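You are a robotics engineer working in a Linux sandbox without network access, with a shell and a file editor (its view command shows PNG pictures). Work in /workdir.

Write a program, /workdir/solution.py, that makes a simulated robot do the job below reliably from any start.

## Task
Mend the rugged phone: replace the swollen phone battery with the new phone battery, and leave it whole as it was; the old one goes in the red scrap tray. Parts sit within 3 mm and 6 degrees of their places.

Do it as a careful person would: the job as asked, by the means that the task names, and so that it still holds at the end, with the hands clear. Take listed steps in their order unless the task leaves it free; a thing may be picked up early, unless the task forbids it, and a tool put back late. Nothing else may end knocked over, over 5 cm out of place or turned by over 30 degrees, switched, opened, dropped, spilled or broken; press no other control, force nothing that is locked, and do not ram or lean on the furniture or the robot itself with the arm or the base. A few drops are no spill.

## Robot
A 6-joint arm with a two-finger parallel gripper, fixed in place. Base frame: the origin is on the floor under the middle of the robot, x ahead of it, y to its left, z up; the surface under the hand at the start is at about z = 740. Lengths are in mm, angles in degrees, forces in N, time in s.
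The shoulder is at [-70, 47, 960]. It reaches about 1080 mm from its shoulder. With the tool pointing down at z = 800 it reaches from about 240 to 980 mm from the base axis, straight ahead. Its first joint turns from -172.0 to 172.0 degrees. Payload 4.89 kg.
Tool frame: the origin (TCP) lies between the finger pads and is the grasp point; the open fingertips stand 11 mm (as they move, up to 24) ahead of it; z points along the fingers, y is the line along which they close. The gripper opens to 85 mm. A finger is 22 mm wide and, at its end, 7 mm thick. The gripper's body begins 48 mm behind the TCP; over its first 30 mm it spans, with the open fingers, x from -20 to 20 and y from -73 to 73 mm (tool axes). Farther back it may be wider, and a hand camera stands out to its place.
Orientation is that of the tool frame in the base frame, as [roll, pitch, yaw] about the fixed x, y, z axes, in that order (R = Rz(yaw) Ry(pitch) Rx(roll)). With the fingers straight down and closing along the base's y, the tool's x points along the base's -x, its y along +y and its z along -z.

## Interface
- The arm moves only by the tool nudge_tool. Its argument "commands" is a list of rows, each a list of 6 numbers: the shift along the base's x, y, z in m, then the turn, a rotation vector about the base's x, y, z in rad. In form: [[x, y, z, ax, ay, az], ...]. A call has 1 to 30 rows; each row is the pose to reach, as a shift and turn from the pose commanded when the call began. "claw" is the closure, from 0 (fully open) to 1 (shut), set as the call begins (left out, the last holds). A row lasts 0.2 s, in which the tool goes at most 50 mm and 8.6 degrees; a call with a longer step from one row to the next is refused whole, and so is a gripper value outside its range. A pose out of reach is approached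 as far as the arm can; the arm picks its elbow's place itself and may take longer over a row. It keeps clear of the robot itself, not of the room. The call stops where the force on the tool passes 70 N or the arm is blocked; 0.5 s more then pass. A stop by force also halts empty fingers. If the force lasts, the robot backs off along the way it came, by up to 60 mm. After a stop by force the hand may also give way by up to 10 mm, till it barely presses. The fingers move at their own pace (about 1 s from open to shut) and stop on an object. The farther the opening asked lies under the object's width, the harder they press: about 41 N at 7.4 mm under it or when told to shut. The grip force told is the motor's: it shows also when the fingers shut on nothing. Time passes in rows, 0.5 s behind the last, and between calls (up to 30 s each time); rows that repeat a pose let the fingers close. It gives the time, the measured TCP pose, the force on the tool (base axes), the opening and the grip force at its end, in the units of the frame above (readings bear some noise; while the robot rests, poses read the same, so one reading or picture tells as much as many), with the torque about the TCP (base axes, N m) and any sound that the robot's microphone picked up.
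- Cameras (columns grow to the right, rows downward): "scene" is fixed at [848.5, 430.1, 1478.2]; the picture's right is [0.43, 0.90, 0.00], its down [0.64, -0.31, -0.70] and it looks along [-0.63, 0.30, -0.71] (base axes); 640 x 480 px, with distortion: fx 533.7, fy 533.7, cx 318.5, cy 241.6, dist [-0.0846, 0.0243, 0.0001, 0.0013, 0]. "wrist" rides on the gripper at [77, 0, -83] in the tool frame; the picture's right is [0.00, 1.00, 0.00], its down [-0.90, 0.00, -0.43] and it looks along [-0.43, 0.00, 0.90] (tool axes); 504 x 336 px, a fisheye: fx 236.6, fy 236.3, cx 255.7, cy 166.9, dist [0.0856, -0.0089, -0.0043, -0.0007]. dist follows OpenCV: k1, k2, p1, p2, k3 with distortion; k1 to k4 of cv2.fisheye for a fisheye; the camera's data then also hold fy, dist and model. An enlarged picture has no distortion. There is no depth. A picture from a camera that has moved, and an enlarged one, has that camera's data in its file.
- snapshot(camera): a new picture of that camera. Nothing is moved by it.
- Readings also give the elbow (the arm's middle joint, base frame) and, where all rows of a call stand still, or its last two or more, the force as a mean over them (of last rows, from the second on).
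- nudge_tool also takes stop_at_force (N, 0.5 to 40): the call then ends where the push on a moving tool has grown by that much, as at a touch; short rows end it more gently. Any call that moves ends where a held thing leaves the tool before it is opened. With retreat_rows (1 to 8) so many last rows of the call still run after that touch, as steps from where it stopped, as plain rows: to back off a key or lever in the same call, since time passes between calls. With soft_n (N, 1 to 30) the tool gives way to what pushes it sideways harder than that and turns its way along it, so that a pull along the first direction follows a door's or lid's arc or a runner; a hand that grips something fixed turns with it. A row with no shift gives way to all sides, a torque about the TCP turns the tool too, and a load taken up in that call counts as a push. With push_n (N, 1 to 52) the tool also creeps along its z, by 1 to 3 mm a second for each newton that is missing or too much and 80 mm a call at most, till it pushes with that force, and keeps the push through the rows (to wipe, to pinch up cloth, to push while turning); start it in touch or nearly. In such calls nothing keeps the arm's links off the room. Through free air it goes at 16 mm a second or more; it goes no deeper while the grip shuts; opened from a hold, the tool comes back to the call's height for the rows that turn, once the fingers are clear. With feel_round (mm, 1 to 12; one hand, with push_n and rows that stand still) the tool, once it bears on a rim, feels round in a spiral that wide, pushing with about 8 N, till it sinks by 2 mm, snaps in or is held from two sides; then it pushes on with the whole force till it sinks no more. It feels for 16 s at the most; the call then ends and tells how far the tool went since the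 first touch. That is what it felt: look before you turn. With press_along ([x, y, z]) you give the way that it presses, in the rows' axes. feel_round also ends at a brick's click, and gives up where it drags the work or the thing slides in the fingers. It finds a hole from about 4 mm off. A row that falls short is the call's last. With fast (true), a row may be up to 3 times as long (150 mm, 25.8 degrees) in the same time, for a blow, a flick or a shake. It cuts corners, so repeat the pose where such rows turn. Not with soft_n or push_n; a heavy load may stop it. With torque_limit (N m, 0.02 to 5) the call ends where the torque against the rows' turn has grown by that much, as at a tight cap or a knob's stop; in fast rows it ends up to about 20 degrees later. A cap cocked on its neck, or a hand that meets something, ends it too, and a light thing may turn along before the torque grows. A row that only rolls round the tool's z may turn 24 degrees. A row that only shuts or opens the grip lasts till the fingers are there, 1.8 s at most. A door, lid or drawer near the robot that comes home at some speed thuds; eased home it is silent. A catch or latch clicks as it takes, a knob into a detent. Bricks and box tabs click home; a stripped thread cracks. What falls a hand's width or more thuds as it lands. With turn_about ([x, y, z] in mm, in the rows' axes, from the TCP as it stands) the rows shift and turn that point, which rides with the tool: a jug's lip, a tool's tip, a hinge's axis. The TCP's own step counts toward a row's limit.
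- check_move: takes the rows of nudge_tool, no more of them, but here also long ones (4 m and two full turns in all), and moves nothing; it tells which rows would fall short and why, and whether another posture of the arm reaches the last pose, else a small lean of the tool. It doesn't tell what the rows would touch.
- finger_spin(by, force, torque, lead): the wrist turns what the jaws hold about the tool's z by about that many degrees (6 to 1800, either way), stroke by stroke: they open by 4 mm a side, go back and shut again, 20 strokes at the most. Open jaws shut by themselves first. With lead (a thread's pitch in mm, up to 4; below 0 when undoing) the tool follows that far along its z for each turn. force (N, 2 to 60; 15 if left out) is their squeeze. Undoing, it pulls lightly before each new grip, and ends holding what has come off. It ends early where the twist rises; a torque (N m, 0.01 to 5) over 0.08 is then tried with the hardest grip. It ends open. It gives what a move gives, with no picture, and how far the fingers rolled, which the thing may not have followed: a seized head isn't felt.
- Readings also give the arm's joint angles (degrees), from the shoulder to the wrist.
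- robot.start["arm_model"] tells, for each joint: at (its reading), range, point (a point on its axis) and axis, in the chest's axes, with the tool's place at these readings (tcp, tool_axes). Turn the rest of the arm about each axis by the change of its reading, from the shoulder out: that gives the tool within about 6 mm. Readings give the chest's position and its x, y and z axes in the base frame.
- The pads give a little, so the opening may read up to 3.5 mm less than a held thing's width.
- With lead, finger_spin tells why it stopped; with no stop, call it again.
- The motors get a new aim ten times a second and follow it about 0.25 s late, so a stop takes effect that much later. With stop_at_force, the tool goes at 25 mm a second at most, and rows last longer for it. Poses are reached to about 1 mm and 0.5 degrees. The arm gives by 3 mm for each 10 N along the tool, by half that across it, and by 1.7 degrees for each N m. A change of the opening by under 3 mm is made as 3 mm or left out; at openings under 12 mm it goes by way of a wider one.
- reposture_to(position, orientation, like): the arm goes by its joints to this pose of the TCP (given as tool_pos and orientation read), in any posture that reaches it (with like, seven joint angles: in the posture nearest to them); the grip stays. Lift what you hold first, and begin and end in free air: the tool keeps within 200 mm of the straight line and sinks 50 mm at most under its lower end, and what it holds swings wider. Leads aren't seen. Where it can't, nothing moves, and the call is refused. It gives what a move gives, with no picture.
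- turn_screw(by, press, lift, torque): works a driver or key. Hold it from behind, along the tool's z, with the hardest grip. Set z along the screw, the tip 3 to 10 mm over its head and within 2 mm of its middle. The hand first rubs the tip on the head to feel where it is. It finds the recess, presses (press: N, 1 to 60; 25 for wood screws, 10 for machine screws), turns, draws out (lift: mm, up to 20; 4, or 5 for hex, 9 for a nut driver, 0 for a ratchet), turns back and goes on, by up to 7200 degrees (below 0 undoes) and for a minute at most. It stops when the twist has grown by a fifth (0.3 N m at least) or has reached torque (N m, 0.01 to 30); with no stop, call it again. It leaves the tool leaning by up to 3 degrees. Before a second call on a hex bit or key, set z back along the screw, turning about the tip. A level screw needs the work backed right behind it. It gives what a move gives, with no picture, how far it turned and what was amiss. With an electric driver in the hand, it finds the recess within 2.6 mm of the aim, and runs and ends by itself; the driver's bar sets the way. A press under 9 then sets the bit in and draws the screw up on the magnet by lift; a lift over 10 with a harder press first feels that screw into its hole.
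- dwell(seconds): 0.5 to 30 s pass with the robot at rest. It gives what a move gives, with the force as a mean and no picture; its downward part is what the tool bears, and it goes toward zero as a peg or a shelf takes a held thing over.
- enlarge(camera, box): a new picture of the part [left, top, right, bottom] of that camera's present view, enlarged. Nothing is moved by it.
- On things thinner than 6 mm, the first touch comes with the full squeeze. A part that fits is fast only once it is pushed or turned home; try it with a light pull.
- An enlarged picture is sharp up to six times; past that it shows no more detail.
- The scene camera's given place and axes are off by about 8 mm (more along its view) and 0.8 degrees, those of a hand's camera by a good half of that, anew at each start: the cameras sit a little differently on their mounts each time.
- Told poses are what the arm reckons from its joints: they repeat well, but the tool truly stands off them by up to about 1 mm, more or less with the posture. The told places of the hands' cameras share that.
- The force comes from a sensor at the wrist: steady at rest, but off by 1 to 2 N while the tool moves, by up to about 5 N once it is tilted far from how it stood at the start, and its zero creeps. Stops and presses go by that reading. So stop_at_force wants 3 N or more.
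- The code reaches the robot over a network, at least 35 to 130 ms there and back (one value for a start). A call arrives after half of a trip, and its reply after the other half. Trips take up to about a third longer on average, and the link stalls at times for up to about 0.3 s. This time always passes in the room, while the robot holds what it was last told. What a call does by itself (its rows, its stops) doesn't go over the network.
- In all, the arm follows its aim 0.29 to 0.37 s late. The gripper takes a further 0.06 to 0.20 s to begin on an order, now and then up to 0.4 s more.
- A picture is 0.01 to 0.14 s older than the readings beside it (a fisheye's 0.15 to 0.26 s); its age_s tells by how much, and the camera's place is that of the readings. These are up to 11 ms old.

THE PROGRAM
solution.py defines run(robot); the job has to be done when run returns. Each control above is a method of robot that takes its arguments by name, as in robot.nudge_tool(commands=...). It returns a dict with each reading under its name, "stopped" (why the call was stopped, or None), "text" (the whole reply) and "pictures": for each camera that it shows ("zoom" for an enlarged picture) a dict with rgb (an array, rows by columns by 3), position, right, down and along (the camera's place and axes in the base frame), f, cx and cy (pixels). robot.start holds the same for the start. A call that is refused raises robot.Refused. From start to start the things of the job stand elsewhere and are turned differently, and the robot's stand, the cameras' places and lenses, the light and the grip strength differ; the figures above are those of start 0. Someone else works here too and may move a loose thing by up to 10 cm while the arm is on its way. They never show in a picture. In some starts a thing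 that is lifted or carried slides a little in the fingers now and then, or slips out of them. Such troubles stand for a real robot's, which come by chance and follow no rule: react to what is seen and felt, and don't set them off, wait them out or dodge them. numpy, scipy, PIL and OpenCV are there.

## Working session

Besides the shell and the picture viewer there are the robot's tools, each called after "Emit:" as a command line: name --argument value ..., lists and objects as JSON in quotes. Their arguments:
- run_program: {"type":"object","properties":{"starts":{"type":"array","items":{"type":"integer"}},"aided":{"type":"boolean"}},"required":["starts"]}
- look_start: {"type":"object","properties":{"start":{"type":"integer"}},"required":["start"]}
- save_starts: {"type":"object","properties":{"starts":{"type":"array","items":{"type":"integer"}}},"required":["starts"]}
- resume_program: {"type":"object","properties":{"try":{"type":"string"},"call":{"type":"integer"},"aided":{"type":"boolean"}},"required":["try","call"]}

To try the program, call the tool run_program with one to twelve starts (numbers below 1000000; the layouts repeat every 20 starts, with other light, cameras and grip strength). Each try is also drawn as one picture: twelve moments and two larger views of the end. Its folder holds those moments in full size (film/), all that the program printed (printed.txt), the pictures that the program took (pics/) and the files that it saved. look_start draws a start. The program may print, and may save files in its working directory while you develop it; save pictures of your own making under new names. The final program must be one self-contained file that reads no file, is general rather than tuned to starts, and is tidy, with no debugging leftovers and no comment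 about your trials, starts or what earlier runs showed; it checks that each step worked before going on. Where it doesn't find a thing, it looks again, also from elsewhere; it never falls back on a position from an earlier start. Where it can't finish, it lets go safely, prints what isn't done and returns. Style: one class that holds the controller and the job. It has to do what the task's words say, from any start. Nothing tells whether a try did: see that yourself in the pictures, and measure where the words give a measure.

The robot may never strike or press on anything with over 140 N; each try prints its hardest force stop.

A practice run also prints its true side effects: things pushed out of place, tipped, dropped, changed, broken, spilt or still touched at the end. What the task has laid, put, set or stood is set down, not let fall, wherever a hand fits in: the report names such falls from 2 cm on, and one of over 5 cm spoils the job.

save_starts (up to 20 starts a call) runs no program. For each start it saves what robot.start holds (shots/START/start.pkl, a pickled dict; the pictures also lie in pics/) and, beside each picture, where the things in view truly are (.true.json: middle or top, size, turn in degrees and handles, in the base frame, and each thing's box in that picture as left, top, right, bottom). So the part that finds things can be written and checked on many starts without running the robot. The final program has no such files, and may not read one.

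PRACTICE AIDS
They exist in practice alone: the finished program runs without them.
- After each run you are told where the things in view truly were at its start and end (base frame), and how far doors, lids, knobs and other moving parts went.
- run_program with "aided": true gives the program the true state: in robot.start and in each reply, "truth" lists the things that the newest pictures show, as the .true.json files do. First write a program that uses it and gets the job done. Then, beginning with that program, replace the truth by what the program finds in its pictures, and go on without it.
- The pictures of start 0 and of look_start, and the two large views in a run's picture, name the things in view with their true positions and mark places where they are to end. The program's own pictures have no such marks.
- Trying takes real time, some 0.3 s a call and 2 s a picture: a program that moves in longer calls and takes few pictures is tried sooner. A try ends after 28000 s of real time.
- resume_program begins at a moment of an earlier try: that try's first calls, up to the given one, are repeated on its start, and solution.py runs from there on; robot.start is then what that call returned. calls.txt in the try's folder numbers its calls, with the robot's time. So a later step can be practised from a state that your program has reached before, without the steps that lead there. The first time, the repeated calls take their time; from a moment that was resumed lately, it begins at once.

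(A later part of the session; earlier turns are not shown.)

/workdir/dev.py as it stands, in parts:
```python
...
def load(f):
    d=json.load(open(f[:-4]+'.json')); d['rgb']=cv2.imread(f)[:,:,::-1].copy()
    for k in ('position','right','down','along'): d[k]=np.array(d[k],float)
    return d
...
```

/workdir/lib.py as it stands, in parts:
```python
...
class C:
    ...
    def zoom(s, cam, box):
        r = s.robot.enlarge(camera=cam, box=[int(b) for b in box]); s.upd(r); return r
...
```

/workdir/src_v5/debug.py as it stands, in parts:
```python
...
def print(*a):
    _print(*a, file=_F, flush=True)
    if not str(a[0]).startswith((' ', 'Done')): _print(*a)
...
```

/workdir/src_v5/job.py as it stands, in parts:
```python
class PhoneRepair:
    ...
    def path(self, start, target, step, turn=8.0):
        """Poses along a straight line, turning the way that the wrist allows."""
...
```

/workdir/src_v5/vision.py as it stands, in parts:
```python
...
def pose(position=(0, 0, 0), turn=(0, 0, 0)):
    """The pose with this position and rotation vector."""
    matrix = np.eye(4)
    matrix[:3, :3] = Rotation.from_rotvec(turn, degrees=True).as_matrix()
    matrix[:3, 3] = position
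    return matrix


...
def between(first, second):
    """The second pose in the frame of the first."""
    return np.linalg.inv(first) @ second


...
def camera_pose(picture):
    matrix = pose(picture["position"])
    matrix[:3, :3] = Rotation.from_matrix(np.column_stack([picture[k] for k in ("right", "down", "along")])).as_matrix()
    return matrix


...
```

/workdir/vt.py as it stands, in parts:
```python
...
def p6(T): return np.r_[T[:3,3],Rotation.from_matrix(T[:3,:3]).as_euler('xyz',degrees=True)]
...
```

Emit:
run_program --starts '[200,201,202,203,204,205,206,207,208,209,210,211]'

```text
start 200: the program ran to its end; ended at 366 s after 252 calls; force stops 0; side effects: none; picture: runs/026_start200/film.png
truly, at the start (base frame, mm): new phone battery middle [57.0, 694.0, 744.0], turned 50.0 degrees; phone back cover middle [310.0, 695.0, 776.0], turned 0.0 degrees; red scrap tray top [535.0, 710.0, 744.0], turned 0.0 degrees
truly, at the end (base frame, mm): phone back cover middle [310.0, 695.0, 776.0], turned 0.0 degrees; swollen phone battery middle [535.0, 709.0, 748.0], turned 0.0 degrees; red scrap tray top [535.0, 710.0, 744.0], turned 0.0 degrees; scrap tray middle [535.0, 710.0, 751.0], turned 0.0 degrees; speed controller middle [735.0, 670.0, 744.0], turned 0.0 degrees; flight controller middle [735.0, 760.0, 744.0], turned 0.0 degrees; leaflet middle [441.0, 948.0, 873.0], turned -2.0 degrees; drone camera middle [735.0, 832.0, 752.0], turned 0.0 degrees; motor arm middle [856.0, 720.0, 757.0], turned 178.0 degrees; motor arm middle [856.0, 661.0, 757.0], turned -178.0 degrees; motor arm middle [856.0, 784.0, 757.0], turned -179.0 degrees; motor arm middle [856.0, 845.0, 757.0], turned 179.0 degrees
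Done: find the phone.
Done: take off the back cover.
Done: take off the connector shield.
Done: unplug the battery connector.
Done: put the swollen battery in the scrap tray.
Done: put in the new battery.
Done: plug in the battery connector.
Done: fit the connector shield.
Done: fit the back cover.
Done: see that the swollen battery is still in the tray.

start 201: the program ran to its end; ended at 372 s after 248 calls; force stops 0; side effects: none; picture: runs/026_start201/film.png
truly, at the start (base frame, mm): new phone battery middle [132.0, 659.0, 744.0], turned -83.0 degrees; phone back cover middle [310.0, 545.0, 776.0], turned 0.0 degrees; red scrap tray top [535.0, 560.0, 744.0], turned 0.0 degrees
truly, at the end (base frame, mm): phone back cover middle [310.0, 545.0, 776.0], turned 0.0 degrees; swollen phone battery middle [535.0, 560.0, 748.0], turned 0.0 degrees; red scrap tray top [535.0, 560.0, 744.0], turned 0.0 degrees; scrap tray middle [535.0, 560.0, 751.0], turned 0.0 degrees; speed controller middle [735.0, 520.0, 744.0], turned 0.0 degrees; flight controller middle [735.0, 610.0, 744.0], turned 0.0 degrees; drone camera middle [735.0, 682.0, 752.0], turned 0.0 degrees; motor arm middle [856.0, 570.0, 757.0], turned 178.0 degrees; motor arm middle [856.0, 511.0, 757.0], turned -178.0 degrees; motor arm middle [856.0, 634.0, 757.0], turned -179.0 degrees; motor arm middle [856.0, 695.0, 757.0], turned 179.0 degrees; leaflet middle [316.0, 853.0, 873.0], turned -7.0 degrees
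Done: find the phone.
Done: take off the back cover.
Done: take off the connector shield.
Done: unplug the battery connector.
Done: put the swollen battery in the scrap tray.
Done: put in the new battery.
Done: plug in the battery connector.
Done: fit the connector shield.
Done: fit the back cover.
Done: see that the swollen battery is still in the tray.

start 202: the program ran to its end; ended at 410 s after 268 calls; force stops 0; side effects: none; picture: runs/026_start202/film.png
truly, at the start (base frame, mm): new phone battery middle [266.0, 631.0, 744.0], turned 173.0 degrees; phone back cover middle [260.0, 545.0, 776.0], turned 0.0 degrees; red scrap tray top [485.0, 560.0, 744.0], turned 0.0 degrees; scrap tray middle [485.0, 560.0, 751.0], turned 0.0 degrees; leaflet middle [301.0, 802.0, 873.0], turned -2.0 degrees
truly, at the end (base frame, mm): phone back cover middle [260.0, 545.0, 776.0], turned 0.0 degrees; swollen phone battery middle [485.0, 560.0, 748.0], turned 0.0 degrees; red scrap tray top [485.0, 560.0, 744.0], turned 0.0 degrees; scrap tray middle [485.0, 560.0, 751.0], turned 0.0 degrees; speed controller middle [685.0, 520.0, 744.0], turned 0.0 degrees; flight controller middle [685.0, 610.0, 744.0], turned 0.0 degrees; drone camera middle [685.0, 682.0, 752.0], turned 0.0 degrees; leaflet middle [301.0, 802.0, 873.0], turned -2.0 degrees; motor arm middle [806.0, 570.0, 757.0], turned 178.0 degrees; motor arm middle [806.0, 511.0, 757.0], turned -178.0 degrees; motor arm middle [806.0, 635.0, 757.0], turned -179.0 degrees; motor arm middle [806.0, 695.0, 757.0], turned 179.0 degrees
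Done: find the phone.
Done: take off the back cover.
Done: take off the connector shield.
Done: unplug the battery connector.
Done: put the swollen battery in the scrap tray.
Done: put in the new battery.
Done: plug in the battery connector.
Done: fit the connector shield.
Done: fit the back cover.
Done: see that the swollen battery is still in the tray.

start 203: the program ran to its end; ended at 368 s after 256 calls; force stops 0; side effects: none; picture: runs/026_start203/film.png
truly, at the start (base frame, mm): new phone battery middle [-6.0, 434.0, 744.0], turned -150.0 degrees; phone back cover middle [210.0, 545.0, 776.0], turned 0.0 degrees; red scrap tray top [435.0, 560.0, 744.0], turned 0.0 degrees; scrap tray middle [435.0, 560.0, 751.0], turned 0.0 degrees; speed controller middle [635.0, 520.0, 744.0], turned 0.0 degrees
truly, at the end (base frame, mm): phone back cover middle [210.0, 545.0, 776.0], turned 0.0 degrees; swollen phone battery middle [434.0, 560.0, 748.0], turned 0.0 degrees; red scrap tray top [435.0, 560.0, 744.0], turned 0.0 degrees; scrap tray middle [435.0, 560.0, 751.0], turned 0.0 degrees; speed controller middle [635.0, 520.0, 744.0], turned 0.0 degrees; flight controller middle [635.0, 610.0, 744.0], turned 0.0 degrees; drone camera middle [635.0, 683.0, 752.0], turned 0.0 degrees; motor arm middle [756.0, 570.0, 757.0], turned 178.0 degrees; motor arm middle [756.0, 512.0, 757.0], turned -178.0 degrees; motor arm middle [756.0, 635.0, 757.0], turned -179.0 degrees; motor arm middle [756.0, 695.0, 757.0], turned 179.0 degrees; leaflet middle [86.0, 789.0, 873.0], turned 16.0 degrees
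Done: find the phone.
Done: take off the back cover.
Done: take off the connector shield.
Done: unplug the battery connector.
Done: put the swollen battery in the scrap tray.
Done: put in the new battery.
Done: plug in the battery connector.
Done: fit the connector shield.
Done: fit the back cover.
Done: see that the swollen battery is still in the tray.

start 204: the program ran to its end; ended at 469 s after 338 calls; force stops 0; side effects: none; picture: runs/026_start204/film.png
truly, at the start (base frame, mm): new phone battery middle [25.0, 783.0, 744.0], turned -123.0 degrees; phone back cover middle [210.0, 695.0, 776.0], turned 0.0 degrees; red scrap tray top [435.0, 710.0, 744.0], turned 0.0 degrees
truly, at the end (base frame, mm): phone back cover middle [210.0, 695.0, 776.0], turned 0.0 degrees; swollen phone battery middle [434.0, 710.0, 748.0], turned 0.0 degrees; red scrap tray top [435.0, 710.0, 744.0], turned 0.0 degrees; scrap tray middle [435.0, 710.0, 751.0], turned 0.0 degrees; speed controller middle [635.0, 670.0, 744.0], turned 0.0 degrees; flight controller middle [635.0, 760.0, 744.0], turned 0.0 degrees; drone camera middle [635.0, 833.0, 752.0], turned 0.0 degrees; leaflet middle [317.0, 989.0, 873.0], turned 7.0 degrees; motor arm middle [756.0, 720.0, 757.0], turned 178.0 degrees; motor arm middle [756.0, 662.0, 757.0], turned -178.0 degrees; motor arm middle [756.0, 785.0, 757.0], turned -179.0 degrees; motor arm middle [756.0, 845.0, 757.0], turned 179.0 degrees
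Done: find the phone.
Done: take off the back cover.
Done: take off the connector shield.
Done: unplug the battery connector.
Done: put the swollen battery in the scrap tray.
Trying again: the fingers didn't close on the new battery.
Done: put in the new battery.
Done: plug in the battery connector.
Trying again: the connector shield didn't go in.
Done: fit the connector shield.
Done: fit the back cover.
Done: see that the swollen battery is still in the tray.

start 205: the program ran to its end; ended at 358 s after 257 calls; force stops 0; side effects: none; picture: runs/026_start205/film.png
truly, at the start (base frame, mm): new phone battery middle [75.0, 488.0, 744.0], turned -52.0 degrees; phone back cover middle [360.0, 545.0, 776.0], turned 0.0 degrees; red scrap tray top [585.0, 560.0, 744.0], turned 0.0 degrees; leaflet middle [275.0, 773.0, 873.0], turned -13.0 degrees
truly, at the end (base frame, mm): phone back cover middle [360.0, 545.0, 776.0], turned 0.0 degrees; swollen phone battery middle [585.0, 560.0, 748.0], turned 0.0 degrees; red scrap tray top [585.0, 560.0, 744.0], turned 0.0 degrees; scrap tray middle [585.0, 560.0, 751.0], turned 0.0 degrees; speed controller middle [785.0, 520.0, 744.0], turned 0.0 degrees; flight controller middle [785.0, 610.0, 744.0], turned 0.0 degrees; drone camera middle [785.0, 683.0, 752.0], turned 0.0 degrees; motor arm middle [906.0, 570.0, 757.0], turned 178.0 degrees; motor arm middle [906.0, 512.0, 757.0], turned -178.0 degrees; motor arm middle [906.0, 635.0, 757.0], turned -179.0 degrees; motor arm middle [906.0, 695.0, 757.0], turned 179.0 degrees; leaflet middle [275.0, 773.0, 873.0], turned -13.0 degrees
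Done: find the phone.
Done: take off the back cover.
Done: take off the connector shield.
Done: unplug the battery connector.
Done: put the swollen battery in the scrap tray.
Done: put in the new battery.
Done: plug in the battery connector.
Done: fit the connector shield.
Done: fit the back cover.
Done: see that the swollen battery is still in the tray.

start 206: the program ran to its end; ended at 501 s after 370 calls; force stops 0; side effects: none; picture: runs/026_start206/film.png
truly, at the start (base frame, mm): new phone battery middle [416.0, 485.0, 744.0], turned -16.0 degrees; phone back cover middle [605.0, 308.0, 776.0], turned -45.0 degrees; red scrap tray top [774.0, 159.0, 744.0], turned -45.0 degrees
truly, at the end (base frame, mm): new phone battery middle [621.0, 291.0, 766.0], turned -45.0 degrees; battery connector middle [515.0, 150.0, 745.0], turned -46.0 degrees; connector shield middle [501.0, 241.0, 746.0], turned -45.0 degrees; phone back cover middle [439.0, 142.0, 753.0], turned -45.0 degrees; swollen phone battery middle [773.0, 159.0, 748.0], turned -45.0 degrees; red scrap tray top [774.0, 159.0, 744.0], turned -45.0 degrees; scrap tray middle [774.0, 159.0, 751.0], turned -45.0 degrees; speed controller middle [887.0, -11.0, 744.0], turned -45.0 degrees
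Done: find the phone.
Done: take off the back cover.
Done: take off the connector shield.
Done: unplug the battery connector.
Done: put the swollen battery in the scrap tray.
Trying again: the new battery slipped out of the fingers.
Done: put in the new battery.
Trying again: the fingers found no room beside the battery connector.
Trying again: the fingers found no room beside the battery connector.
Trying again: the fingers found no room beside the battery connector.
Trying again: the fingers found no room beside the battery connector.
Trying again: the fingers found no room beside the battery connector.
Trying again: the fingers found no room beside the battery connector.
Trying again: the fingers found no room beside the battery connector.
Trying again: the fingers found no room beside the battery connector.
Trying again: the fingers found no room beside the battery connector.
Trying again: the fingers found no room beside the battery connector.
Trying again: the fingers found no room beside the battery connector.
Trying again: the fingers found no room beside the battery connector.
Trying again: the fingers found no room beside the battery connector.
Trying again: the fingers found no room beside the battery connector.
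Trying again: the fingers found no room beside the battery connector.
Trying again: the fingers found no room beside the battery connector.
Stopped: a step kept failing. Not done: plug in the battery connector; fit the connector shield; fit the back cover; see that the swollen battery is still in the tray.

start 207: the program ran to its end; ended at 357 s after 254 calls; force stops 0; side effects: none; picture: runs/026_start207/film.png
truly, at the start (base frame, mm): new phone battery middle [591.0, 89.0, 744.0], turned -72.0 degrees; phone back cover middle [545.0, -210.0, 776.0], turned -90.0 degrees; red scrap tray top [560.0, -435.0, 744.0], turned -90.0 degrees; leaflet middle [786.0, -220.0, 873.0], turned -88.0 degrees; scrap tray middle [560.0, -435.0, 751.0], turned -90.0 degrees
truly, at the end (base frame, mm): phone back cover middle [545.0, -210.0, 776.0], turned -90.0 degrees; swollen phone battery middle [560.0, -434.0, 748.0], turned -90.0 degrees; red scrap tray top [560.0, -435.0, 744.0], turned -90.0 degrees; scrap tray middle [560.0, -435.0, 751.0], turned -90.0 degrees; speed controller middle [520.0, -635.0, 744.0], turned -90.0 degrees; flight controller middle [610.0, -635.0, 744.0], turned -90.0 degrees; drone camera middle [683.0, -635.0, 752.0], turned -90.0 degrees; motor arm middle [571.0, -755.0, 757.0], turned 88.0 degrees; leaflet middle [786.0, -220.0, 873.0], turned -88.0 degrees; motor arm middle [512.0, -756.0, 757.0], turned 92.0 degrees; motor arm middle [635.0, -755.0, 757.0], turned 91.0 degrees; motor arm middle [695.0, -755.0, 757.0], turned 89.0 degrees
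Done: find the phone.
Done: take off the back cover.
Done: take off the connector shield.
Done: unplug the battery connector.
Done: put the swollen battery in the scrap tray.
Done: put in the new battery.
Done: plug in the battery connector.
Done: fit the connector shield.
Done: fit the back cover.
Done: see that the swollen battery is still in the tray.

start 208: the program ran to its end; ended at 374 s after 283 calls; force stops 0; side effects: none; picture: runs/026_start208/film.png
truly, at the start (base frame, mm): new phone battery middle [143.0, 365.0, 744.0], turned 106.0 degrees; phone back cover middle [260.0, 545.0, 776.0], turned 0.0 degrees; red scrap tray top [485.0, 560.0, 744.0], turned 0.0 degrees
truly, at the end (base frame, mm): phone back cover middle [260.0, 545.0, 776.0], turned 0.0 degrees; swollen phone battery middle [462.0, 580.0, 748.0], turned 0.0 degrees; red scrap tray top [485.0, 560.0, 744.0], turned 0.0 degrees; scrap tray middle [485.0, 560.0, 751.0], turned 0.0 degrees; flight controller middle [685.0, 610.0, 744.0], turned 0.0 degrees; speed controller middle [685.0, 520.0, 744.0], turned 0.0 degrees; drone camera middle [685.0, 682.0, 752.0], turned 0.0 degrees; motor arm middle [806.0, 570.0, 757.0], turned 178.0 degrees; motor arm middle [806.0, 635.0, 757.0], turned -179.0 degrees; motor arm middle [806.0, 511.0, 757.0], turned -178.0 degrees; leaflet middle [243.0, 844.0, 873.0], turned 6.0 degrees; motor arm middle [806.0, 695.0, 757.0], turned 179.0 degrees
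Done: find the phone.
Done: take off the back cover.
Done: take off the connector shield.
Done: unplug the battery connector.
Done: put the swollen battery in the scrap tray.
Done: put in the new battery.
Done: plug in the battery connector.
Done: fit the connector shield.
Done: fit the back cover.
Done: see that the swollen battery is still in the tray.

start 209: the program ran to its end; ended at 344 s after 246 calls; force stops 0; side effects: none; picture: runs/026_start209/film.png
truly, at the start (base frame, mm): new phone battery middle [-15.0, 580.0, 744.0], turned 176.0 degrees; phone back cover middle [210.0, 645.0, 776.0], turned 0.0 degrees; red scrap tray top [435.0, 660.0, 744.0], turned 0.0 degrees; scrap tray middle [435.0, 660.0, 751.0], turned 0.0 degrees
truly, at the end (base frame, mm): phone back cover middle [210.0, 645.0, 776.0], turned 0.0 degrees; swollen phone battery middle [435.0, 660.0, 748.0], turned 0.0 degrees; red scrap tray top [435.0, 660.0, 744.0], turned 0.0 degrees; scrap tray middle [435.0, 660.0, 751.0], turned 0.0 degrees; speed controller middle [635.0, 620.0, 744.0], turned 0.0 degrees; flight controller middle [635.0, 710.0, 744.0], turned 0.0 degrees; drone camera middle [635.0, 782.0, 752.0], turned 0.0 degrees; motor arm middle [756.0, 670.0, 757.0], turned 178.0 degrees; motor arm middle [756.0, 611.0, 757.0], turned -178.0 degrees; motor arm middle [756.0, 735.0, 757.0], turned -179.0 degrees; motor arm middle [756.0, 795.0, 757.0], turned 179.0 degrees; leaflet middle [133.0, 919.0, 873.0], turned -2.0 degrees
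Done: find the phone.
Done: take off the back cover.
Done: take off the connector shield.
Done: unplug the battery connector.
Done: put the swollen battery in the scrap tray.
Done: put in the new battery.
Done: plug in the battery connector.
Done: fit the connector shield.
Done: fit the back cover.
Done: see that the swollen battery is still in the tray.

start 210: the program ran to its end; ended at 351 s after 253 calls; force stops 0; side effects: none; picture: runs/026_start210/film.png
truly, at the start (base frame, mm): new phone battery middle [63.0, 666.0, 744.0], turned 180.0 degrees; phone back cover middle [210.0, 545.0, 776.0], turned 0.0 degrees; red scrap tray top [435.0, 560.0, 744.0], turned 0.0 degrees; scrap tray middle [435.0, 560.0, 751.0], turned 0.0 degrees; leaflet middle [326.0, 811.0, 873.0], turned -2.0 degrees
truly, at the end (base frame, mm): phone back cover middle [210.0, 545.0, 776.0], turned 0.0 degrees; swollen phone battery middle [435.0, 560.0, 748.0], turned 0.0 degrees; red scrap tray top [435.0, 560.0, 744.0], turned 0.0 degrees; scrap tray middle [435.0, 560.0, 751.0], turned 0.0 degrees; speed controller middle [635.0, 520.0, 744.0], turned 0.0 degrees; flight controller middle [635.0, 610.0, 744.0], turned 0.0 degrees; drone camera middle [635.0, 683.0, 752.0], turned 0.0 degrees; leaflet middle [326.0, 811.0, 873.0], turned -2.0 degrees; motor arm middle [756.0, 570.0, 757.0], turned 178.0 degrees; motor arm middle [756.0, 512.0, 757.0], turned -178.0 degrees; motor arm middle [756.0, 635.0, 757.0], turned -179.0 degrees; motor arm middle [756.0, 695.0, 757.0], turned 179.0 degrees
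Done: find the phone.
Done: take off the back cover.
Done: take off the connector shield.
Done: unplug the battery connector.
Done: put the swollen battery in the scrap tray.
Done: put in the new battery.
Done: plug in the battery connector.
Done: fit the connector shield.
Done: fit the back cover.
Done: see that the swollen battery is still in the tray.

start 211: the program ran to its end; ended at 596 s after 351 calls; force stops 0; side effects: none; picture: runs/026_start211/film.png
truly, at the start (base frame, mm): new phone battery middle [75.0, 734.0, 744.0], turned -165.0 degrees; phone back cover middle [210.0, 645.0, 776.0], turned 0.0 degrees; red scrap tray top [435.0, 660.0, 744.0], turned 0.0 degrees
truly, at the end (base frame, mm): phone back cover middle [210.0, 645.0, 776.0], turned 0.0 degrees; swollen phone battery middle [435.0, 659.0, 748.0], turned 0.0 degrees; red scrap tray top [435.0, 660.0, 744.0], turned 0.0 degrees; scrap tray middle [435.0, 660.0, 751.0], turned 0.0 degrees; speed controller middle [635.0, 620.0, 744.0], turned 0.0 degrees; flight controller middle [635.0, 710.0, 744.0], turned 0.0 degrees; drone camera middle [635.0, 783.0, 752.0], turned 0.0 degrees; motor arm middle [756.0, 670.0, 757.0], turned 178.0 degrees; motor arm middle [756.0, 612.0, 757.0], turned -178.0 degrees; motor arm middle [756.0, 735.0, 757.0], turned -179.0 degrees; motor arm middle [756.0, 795.0, 757.0], turned 179.0 degrees; leaflet middle [98.0, 915.0, 873.0], turned 8.0 degrees
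Done: find the phone.
Done: take off the back cover.
Done: take off the connector shield.
Done: unplug the battery connector.
Done: put the swollen battery in the scrap tray.
Trying again: the new battery slipped out of the fingers.
Trying again: the new battery slipped out of the fingers.
Trying again: the new battery slipped out of the fingers.
Done: put in the new battery.
Done: plug in the battery connector.
Done: fit the connector shield.
Done: fit the back cover.
Done: see that the swollen battery is still in the tray.
```

```bash
cd /workdir; ls runs/026_start206; ls runs/026_start206/pics | tail -50 | tr '\n' ' '; wc -l runs/026_start206/calls.txt; sed -n 185,240p runs/026_start206/calls.txt | cut -c1-330
```

```text
calls.txt
film
film.png
pics
printed.txt
solution.py
266_zoom.json 266_zoom.png 274_zoom.json 274_zoom.png 278_zoom.json 278_zoom.png 286_zoom.json 286_zoom.png 289_zoom.json 289_zoom.png 298_zoom.json 298_zoom.png 301_zoom.json 301_zoom.png 310_zoom.json 310_zoom.png 313_zoom.json 313_zoom.png 321_zoom.json 321_zoom.png 324_zoom.json 324_zoom.png 333_zoom.json 333_zoom.png 336_zoom.json 336_zoom.png 344_zoom.json 344_zoom.png 348_zoom.json 348_zoom.png 356_zoom.json 356_zoom.png 359_zoom.json 359_zoom.png 368_zoom.json 368_zoom.png 371_zoom.json 371_zoom.png 379_zoom.json 379_zoom.png 382_zoom.json 382_zoom.png 391_zoom.json 391_zoom.png 394_zoom.json 394_zoom.png 402_zoom.json 402_zoom.png 405_zoom.json 405_zoom.png 370 runs/026_start206/calls.txt
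185 278.1 s nudge_tool
186 278.2 s enlarge
187 280.0 s nudge_tool
188 281.3 s nudge_tool
189 281.4 s enlarge
190 282.3 s nudge_tool
191 284.2 s nudge_tool
192 284.3 s enlarge
193 285.1 s enlarge
194 286.8 s nudge_tool
195 288.2 s nudge_tool
196 288.3 s enlarge
197 289.2 s nudge_tool
198 290.7 s nudge_tool
199 292.2 s nudge_tool
200 293.6 s nudge_tool
201 295.1 s nudge_tool
202 296.2 s nudge_tool
203 298.3 s nudge_tool
204 298.4 s enlarge
205 300.3 s nudge_tool
206 301.6 s nudge_tool
207 301.7 s enlarge
208 302.7 s nudge_tool
209 304.2 s nudge_tool
210 305.7 s nudge_tool
211 307.1 s nudge_tool
212 308.6 s nudge_tool
213 309.8 s nudge_tool
214 311.9 s nudge_tool
215 312.0 s enlarge
216 313.8 s nudge_tool
217 315.1 s nudge_tool
218 315.2 s enlarge
219 316.2 s nudge_tool
220 317.7 s nudge_tool
221 319.2 s nudge_tool
222 320.7 s nudge_tool
223 322.2 s nudge_tool
224 323.3 s nudge_tool
225 325.4 s nudge_tool
226 325.5 s enlarge
227 327.2 s nudge_tool
228 328.6 s nudge_tool
229 328.7 s enlarge
230 329.6 s nudge_tool
231 331.2 s nudge_tool
232 332.7 s nudge_tool
233 334.0 s nudge_tool
234 335.5 s nudge_tool
235 336.6 s nudge_tool
236 338.8 s nudge_tool
237 338.9 s enlarge
238 340.6 s nudge_tool
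239 341.9 s nudge_tool
240 342.0 s enlarge
```

View /workdir/runs/026_start206/film.png

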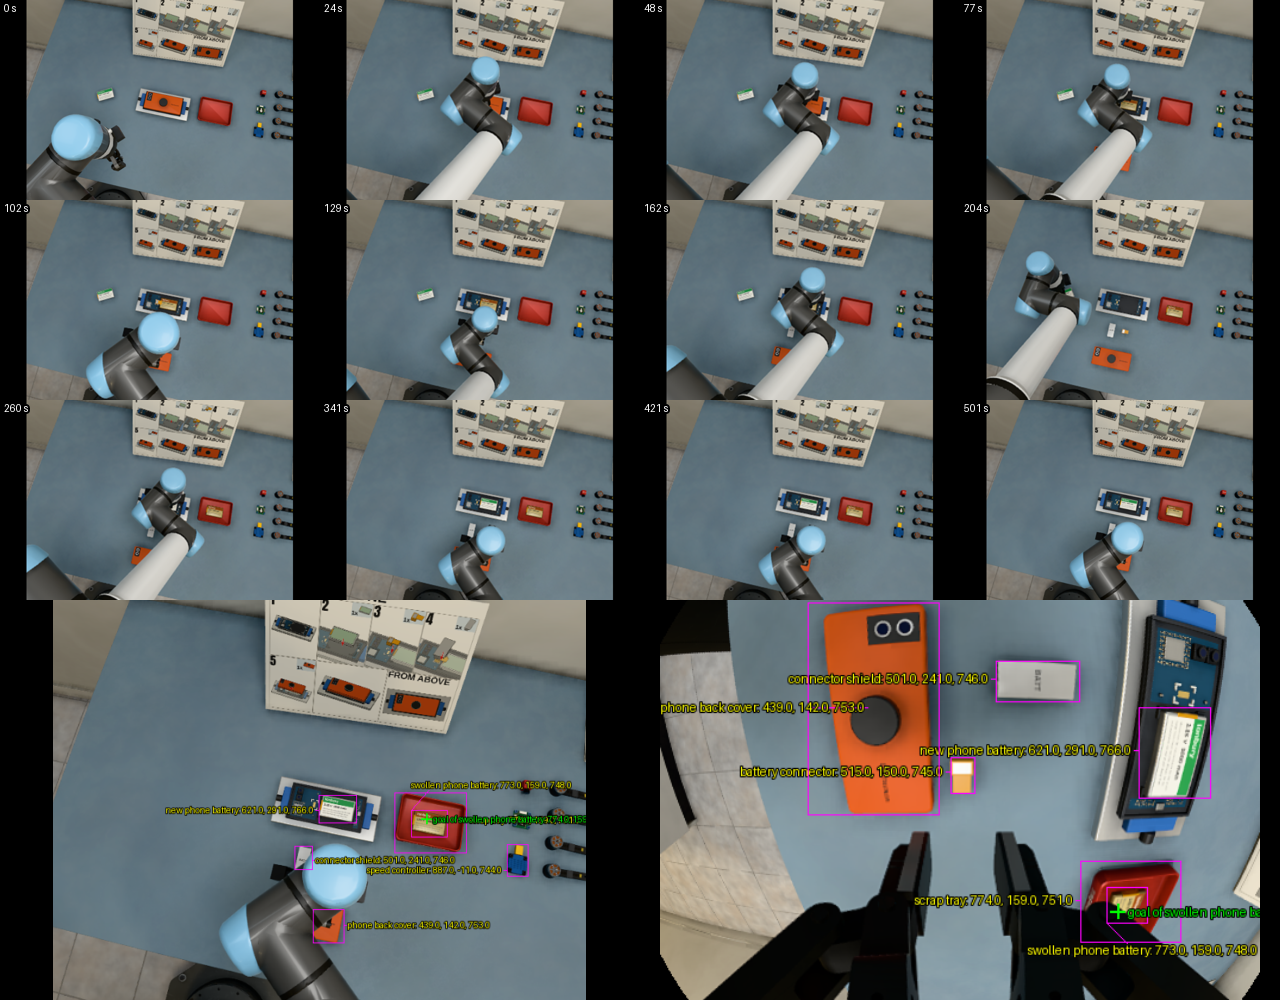

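```bash
cd /workdir && cp solution.py clean_v5.py && cat > solution.py <<'E'
import numpy as np
def run(robot):
    s=robot.start; print(s['tool_pos'],s['orientation'],s['opening'],s['wrist_force'])
    r=robot.enlarge(camera='wrist',box=[180,130,330,280]); print([ (t['name'],t.get('centre'),t.get('size'),t.get('yaw')) for t in r.get('truth',[])])
    r=robot.nudge_tool(commands=[[0,0,-.003*k,0,0,0] for k in (1,2,3,3.6,3.6)],stop_at_force=4); print(r['text'])
    r=robot.enlarge(camera='wrist',box=[180,130,330,280])
    r=robot.enlarge(camera='scene',box=[280,260,400,380])
E
```

```text
(no output)
```

Emit:
resume_program --try "runs/026_start206" --call 200 --aided true

```text
start 206: the program ran to its end; ended at 296 s after 4 calls; force stops 0; side effects: ph cover is still touched; picture: runs/027_start206/film.png
truly, at the start (base frame, mm): new phone battery middle [416.0, 485.0, 744.0], turned -16.0 degrees; phone back cover middle [605.0, 308.0, 776.0], turned -45.0 degrees; red scrap tray top [774.0, 159.0, 744.0], turned -45.0 degrees
truly, at the end (base frame, mm): new phone battery middle [621.0, 291.0, 766.0], turned -45.0 degrees; battery connector middle [515.0, 150.0, 745.0], turned -46.0 degrees; connector shield middle [501.0, 241.0, 746.0], turned -45.0 degrees; phone back cover middle [438.0, 142.0, 753.0], turned -45.0 degrees; swollen phone battery middle [773.0, 159.0, 748.0], turned -45.0 degrees; red scrap tray top [774.0, 159.0, 744.0], turned -45.0 degrees; scrap tray middle [774.0, 159.0, 751.0], turned -45.0 degrees; speed controller middle [887.0, -11.0, 744.0], turned -45.0 degrees
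[509.7, 156.2, 780.7] [-179.7, 0.2, 134.3] 27.6 [0.8, -0.5, -0.1]
[('new phone battery', [621.0, 291.0, 766.0], [72.0, 46.0, 9.0], -45.0), ('battery connector', [515.0, 150.0, 745.0], [27.0, 18.0, 10.0], -46.0), ('phone back cover', [438.0, 142.0, 753.0], [156.0, 72.0, 27.0], -45.0), ('red scrap tray', None, [130.0, 94.0], -45.0), ('scrap tray', [774.0, 159.0, 751.0], [140.0, 104.0, 22.0], -45.0), ('speed controller', [887.0, -11.0, 744.0], [42.0, 62.0, 9.0], -45.0)]
t: 295.2
tool_pos: [509.7, 156.2, 773.5]
orientation: [-179.7, 0.2, 134.3]
wrist_force: [0.7, -0.7, 0.4]
wrist_torque: [0.09, 0.11, 0.02]
opening: 27.6
grip_force: 0.0
joint angles: [3.0, 22.0, 0.0, 127.6, 149.5, 90.4, 48.7]
elbow: [219.1, 14.9, 1353.8]
joints allow a turn about the tool's z of: [120.0, -220.0]
chest position: [0.2, -0.1, 960.0]
chest axes: [[1.0, 0.0, 0.0], [0.0, 1.0, 0.0], [0.0, 0.0, 1.0]]
stopped in row 5: the force on the tool changed by as much as was asked; the commanded pose now lies on the row's line, as far along as the tool got
```

```bash
cd /workdir && ls runs/027_start206/pics runs/027_start206/film | tail -30; python3 - <<'E'
import cv2,glob,numpy as np
fs=sorted(glob.glob('/workdir/runs/027_start206/pics/*zoom.png'))[-3:]
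ims=[cv2.imread(f) for f in fs]; print(fs,[i.shape for i in ims])
ims=[cv2.resize(i,(660,660)) for i in ims]
ims=[np.uint8(255*(i/255.)**.6) for i in ims]
cv2.imwrite('/workdir/v/m.png',np.hstack(ims))
E
```

```text
runs/027_start206/film:
00_0s.png
01_18s.png
02_43s.png
03_61s.png
04_77s.png
05_95s.png
06_121s.png
07_145s.png
08_171s.png
09_204s.png
10_260s.png
11_296s.png

runs/027_start206/pics:
237_zoom.json
237_zoom.png
239_zoom.json
239_zoom.png
240_zoom.json
240_zoom.png
['/workdir/runs/027_start206/pics/237_zoom.png', '/workdir/runs/027_start206/pics/239_zoom.png', '/workdir/runs/027_start206/pics/240_zoom.png'] [(504, 504, 3), (504, 504, 3), (480, 640, 3)]
```

View /workdir/v/m.png

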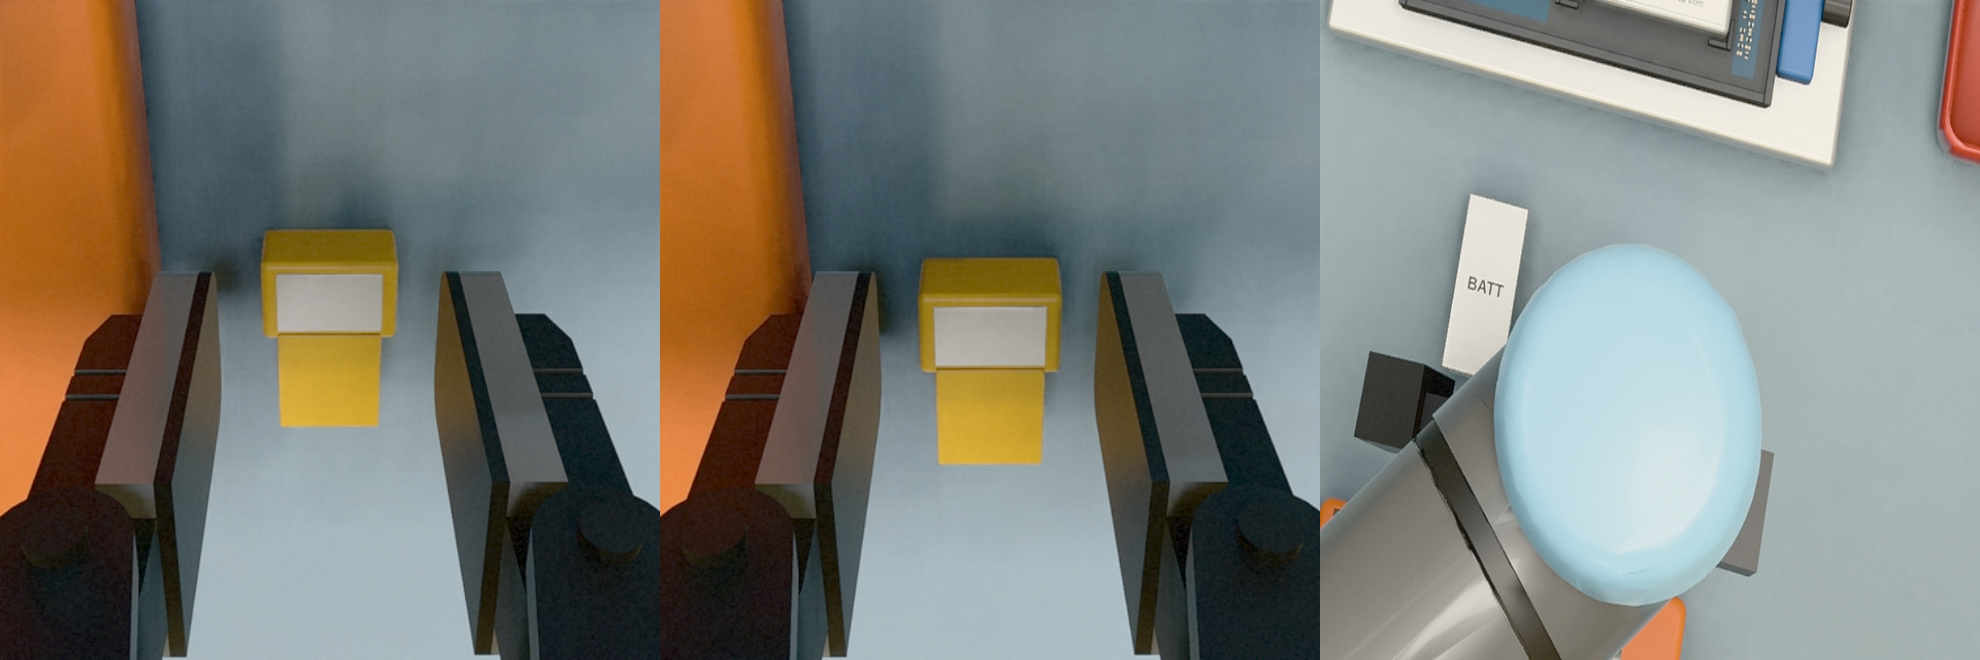

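```bash
cd /workdir && cp clean_v5.py solution.py && cat > t23.py <<'E'
from vt import *
j=json.load(open('runs/027_start206/pics/237_zoom.json')); print(j)
cam=camera_pose(j)
T=pose([509.7,156.2,780.7]); T[:3,:3]=Rotation.from_euler('xyz',[-179.7,0.2,134.3],degrees=True).as_matrix()
C=between(T,cam); print(p6(C))
def back(u,v,x):
    d=C[:3,:3]@[(u*504/660-j['cx'])/j['f'],(v*504/660-j['cy'])/j['f'],1]; s=(x-C[0,3])/d[0]; return C[:3,3]+s*d
for n,(l,r,v) in dict(padin=(213,446,272),padout=(160,500,272),padtop=(97,566,485),blk0=(113,545,315),blk1=(86,573,342),blk2=(67,594,400),blk3=(28,632,497)).items():
    print(n,[ (round((back(r,v,x)[1]-back(l,v,x)[1])/2-13.8,1),round(back(l,v,x)[2],1)) for x in (11,9,7.5,6)])
E
python3 t23.py; grep -n "finger_points" src/*.py
```

```text
{'position': [455.1, 211.4, 863.8], 'right': [0.7162, 0.6979, -0.004], 'down': [0.6296, -0.6437, 0.4351], 'along': [0.3011, -0.3141, -0.9003], 'f': 728.5, 'cx': 254.2, 'cy': 120.3, 'age_s': 0.215}
[ 77.35  -0.96 -83.37 -25.59   0.07  90.04]
padin [(np.float64(1.2), np.float64(21.1)), (np.float64(1.7), np.float64(24.2)), (np.float64(2.0), np.float64(26.6)), (np.float64(2.3), np.float64(29.0))]
padout [(np.float64(8.1), np.float64(21.1)), (np.float64(8.7), np.float64(24.2)), (np.float64(9.2), np.float64(26.6)), (np.float64(9.7), np.float64(29.0))]
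padtop [(np.float64(8.2), np.float64(-15.9)), (np.float64(8.9), np.float64(-13.9)), (np.float64(9.4), np.float64(-12.3)), (np.float64(9.9), np.float64(-10.8))]
blk0 [(np.float64(12.1), np.float64(11.6)), (np.float64(12.8), np.float64(14.4)), (np.float64(13.4), np.float64(16.6)), (np.float64(14.0), np.float64(18.7))]
blk1 [(np.float64(14.1), np.float64(6.2)), (np.float64(15.0), np.float64(8.9)), (np.float64(15.6), np.float64(11.0)), (np.float64(16.2), np.float64(13.0))]
blk2 [(np.float64(13.9), np.float64(-3.8)), (np.float64(14.8), np.float64(-1.4)), (np.float64(15.4), np.float64(0.4)), (np.float64(16.0), np.float64(2.2))]
blk3 [(np.float64(14.1), np.float64(-17.4)), (np.float64(14.9), np.float64(-15.4)), (np.float64(15.6), np.float64(-13.9)), (np.float64(16.2), np.float64(-12.4))]
src/debug.py:64:            print('  PLAN %.0fs' % (time.process_time() - t), a[0].name, 'axis', r[0].hold.axis, 'grasp', _rel(T @ FINGERS_DOWN), 'room %.1f' % self.room(apply(T, finger_points(r[0].hold.width))).min(), 'goal', _rel(r[1] @ FINGERS_DOWN), 'part', _rel(r[1] @ r[0].in_hand))
src/job.py:110:        load = lowest(tool @ grip.in_hand, grip.part.corners) if grip else lowest(tool, finger_points(20)) - 15
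src/job.py:343:        free = self.room(apply(tool, finger_points(pinch.width)), part).min() > 0.9
src/job.py:374:            room, twist = self.room(apply(tool, finger_points(pinch.width))).min(), abs(self.wrist_angle(tool))
src/job.py:399:        depth = (apply(place, part.corners) @ back).max() - (apply(grasp, finger_points(width)) @ back).min() + 6
src/shapes.py:151:def finger_points(width):
src/shapes.py:192:        fall = lowest(stance @ grip.in_hand, grip.part.corners) - lowest(stance, finger_points(grip.hold.width))
src/shapes.py:204:    bottom = min(lowest(tool @ grip.in_hand, grip.part.corners), lowest(tool, finger_points(grip.hold.width)))
```

```bash
cd /workdir && cat > strip.py <<'E'
import sys,glob,cv2,numpy as np,os
d=sys.argv[1]; a,b=int(sys.argv[2]),int(sys.argv[3]); W=int(sys.argv[4]) if len(sys.argv)>4 else 280
fs=sorted(glob.glob(d+'/pics/*zoom.png'))
ims=[]
for k,f in enumerate(fs):
    if a<=k<b:
        im=cv2.resize(cv2.imread(f),(W,W),interpolation=cv2.INTER_AREA); cv2.putText(im,'%d:%s'%(k,os.path.basename(f)[:3]),(4,18),0,.6,(0,255,255),2); ims.append(im)
n=1960//W
while len(ims)%n: ims.append(ims[0]*0)
cv2.imwrite(sys.argv[5] if len(sys.argv)>5 else 'v/m.png',np.vstack([np.hstack(ims[i:i+n]) for i in range(0,len(ims),n)])); print(len(fs))
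E
python3 strip.py runs/026_start211 27 69 280 v/m.png; python3 strip.py runs/026_start208 19 61 280 v/m2.png;  python3 strip.py runs/026_start204 42 77 280 v/m3.png
```

```text
73
71
70
```

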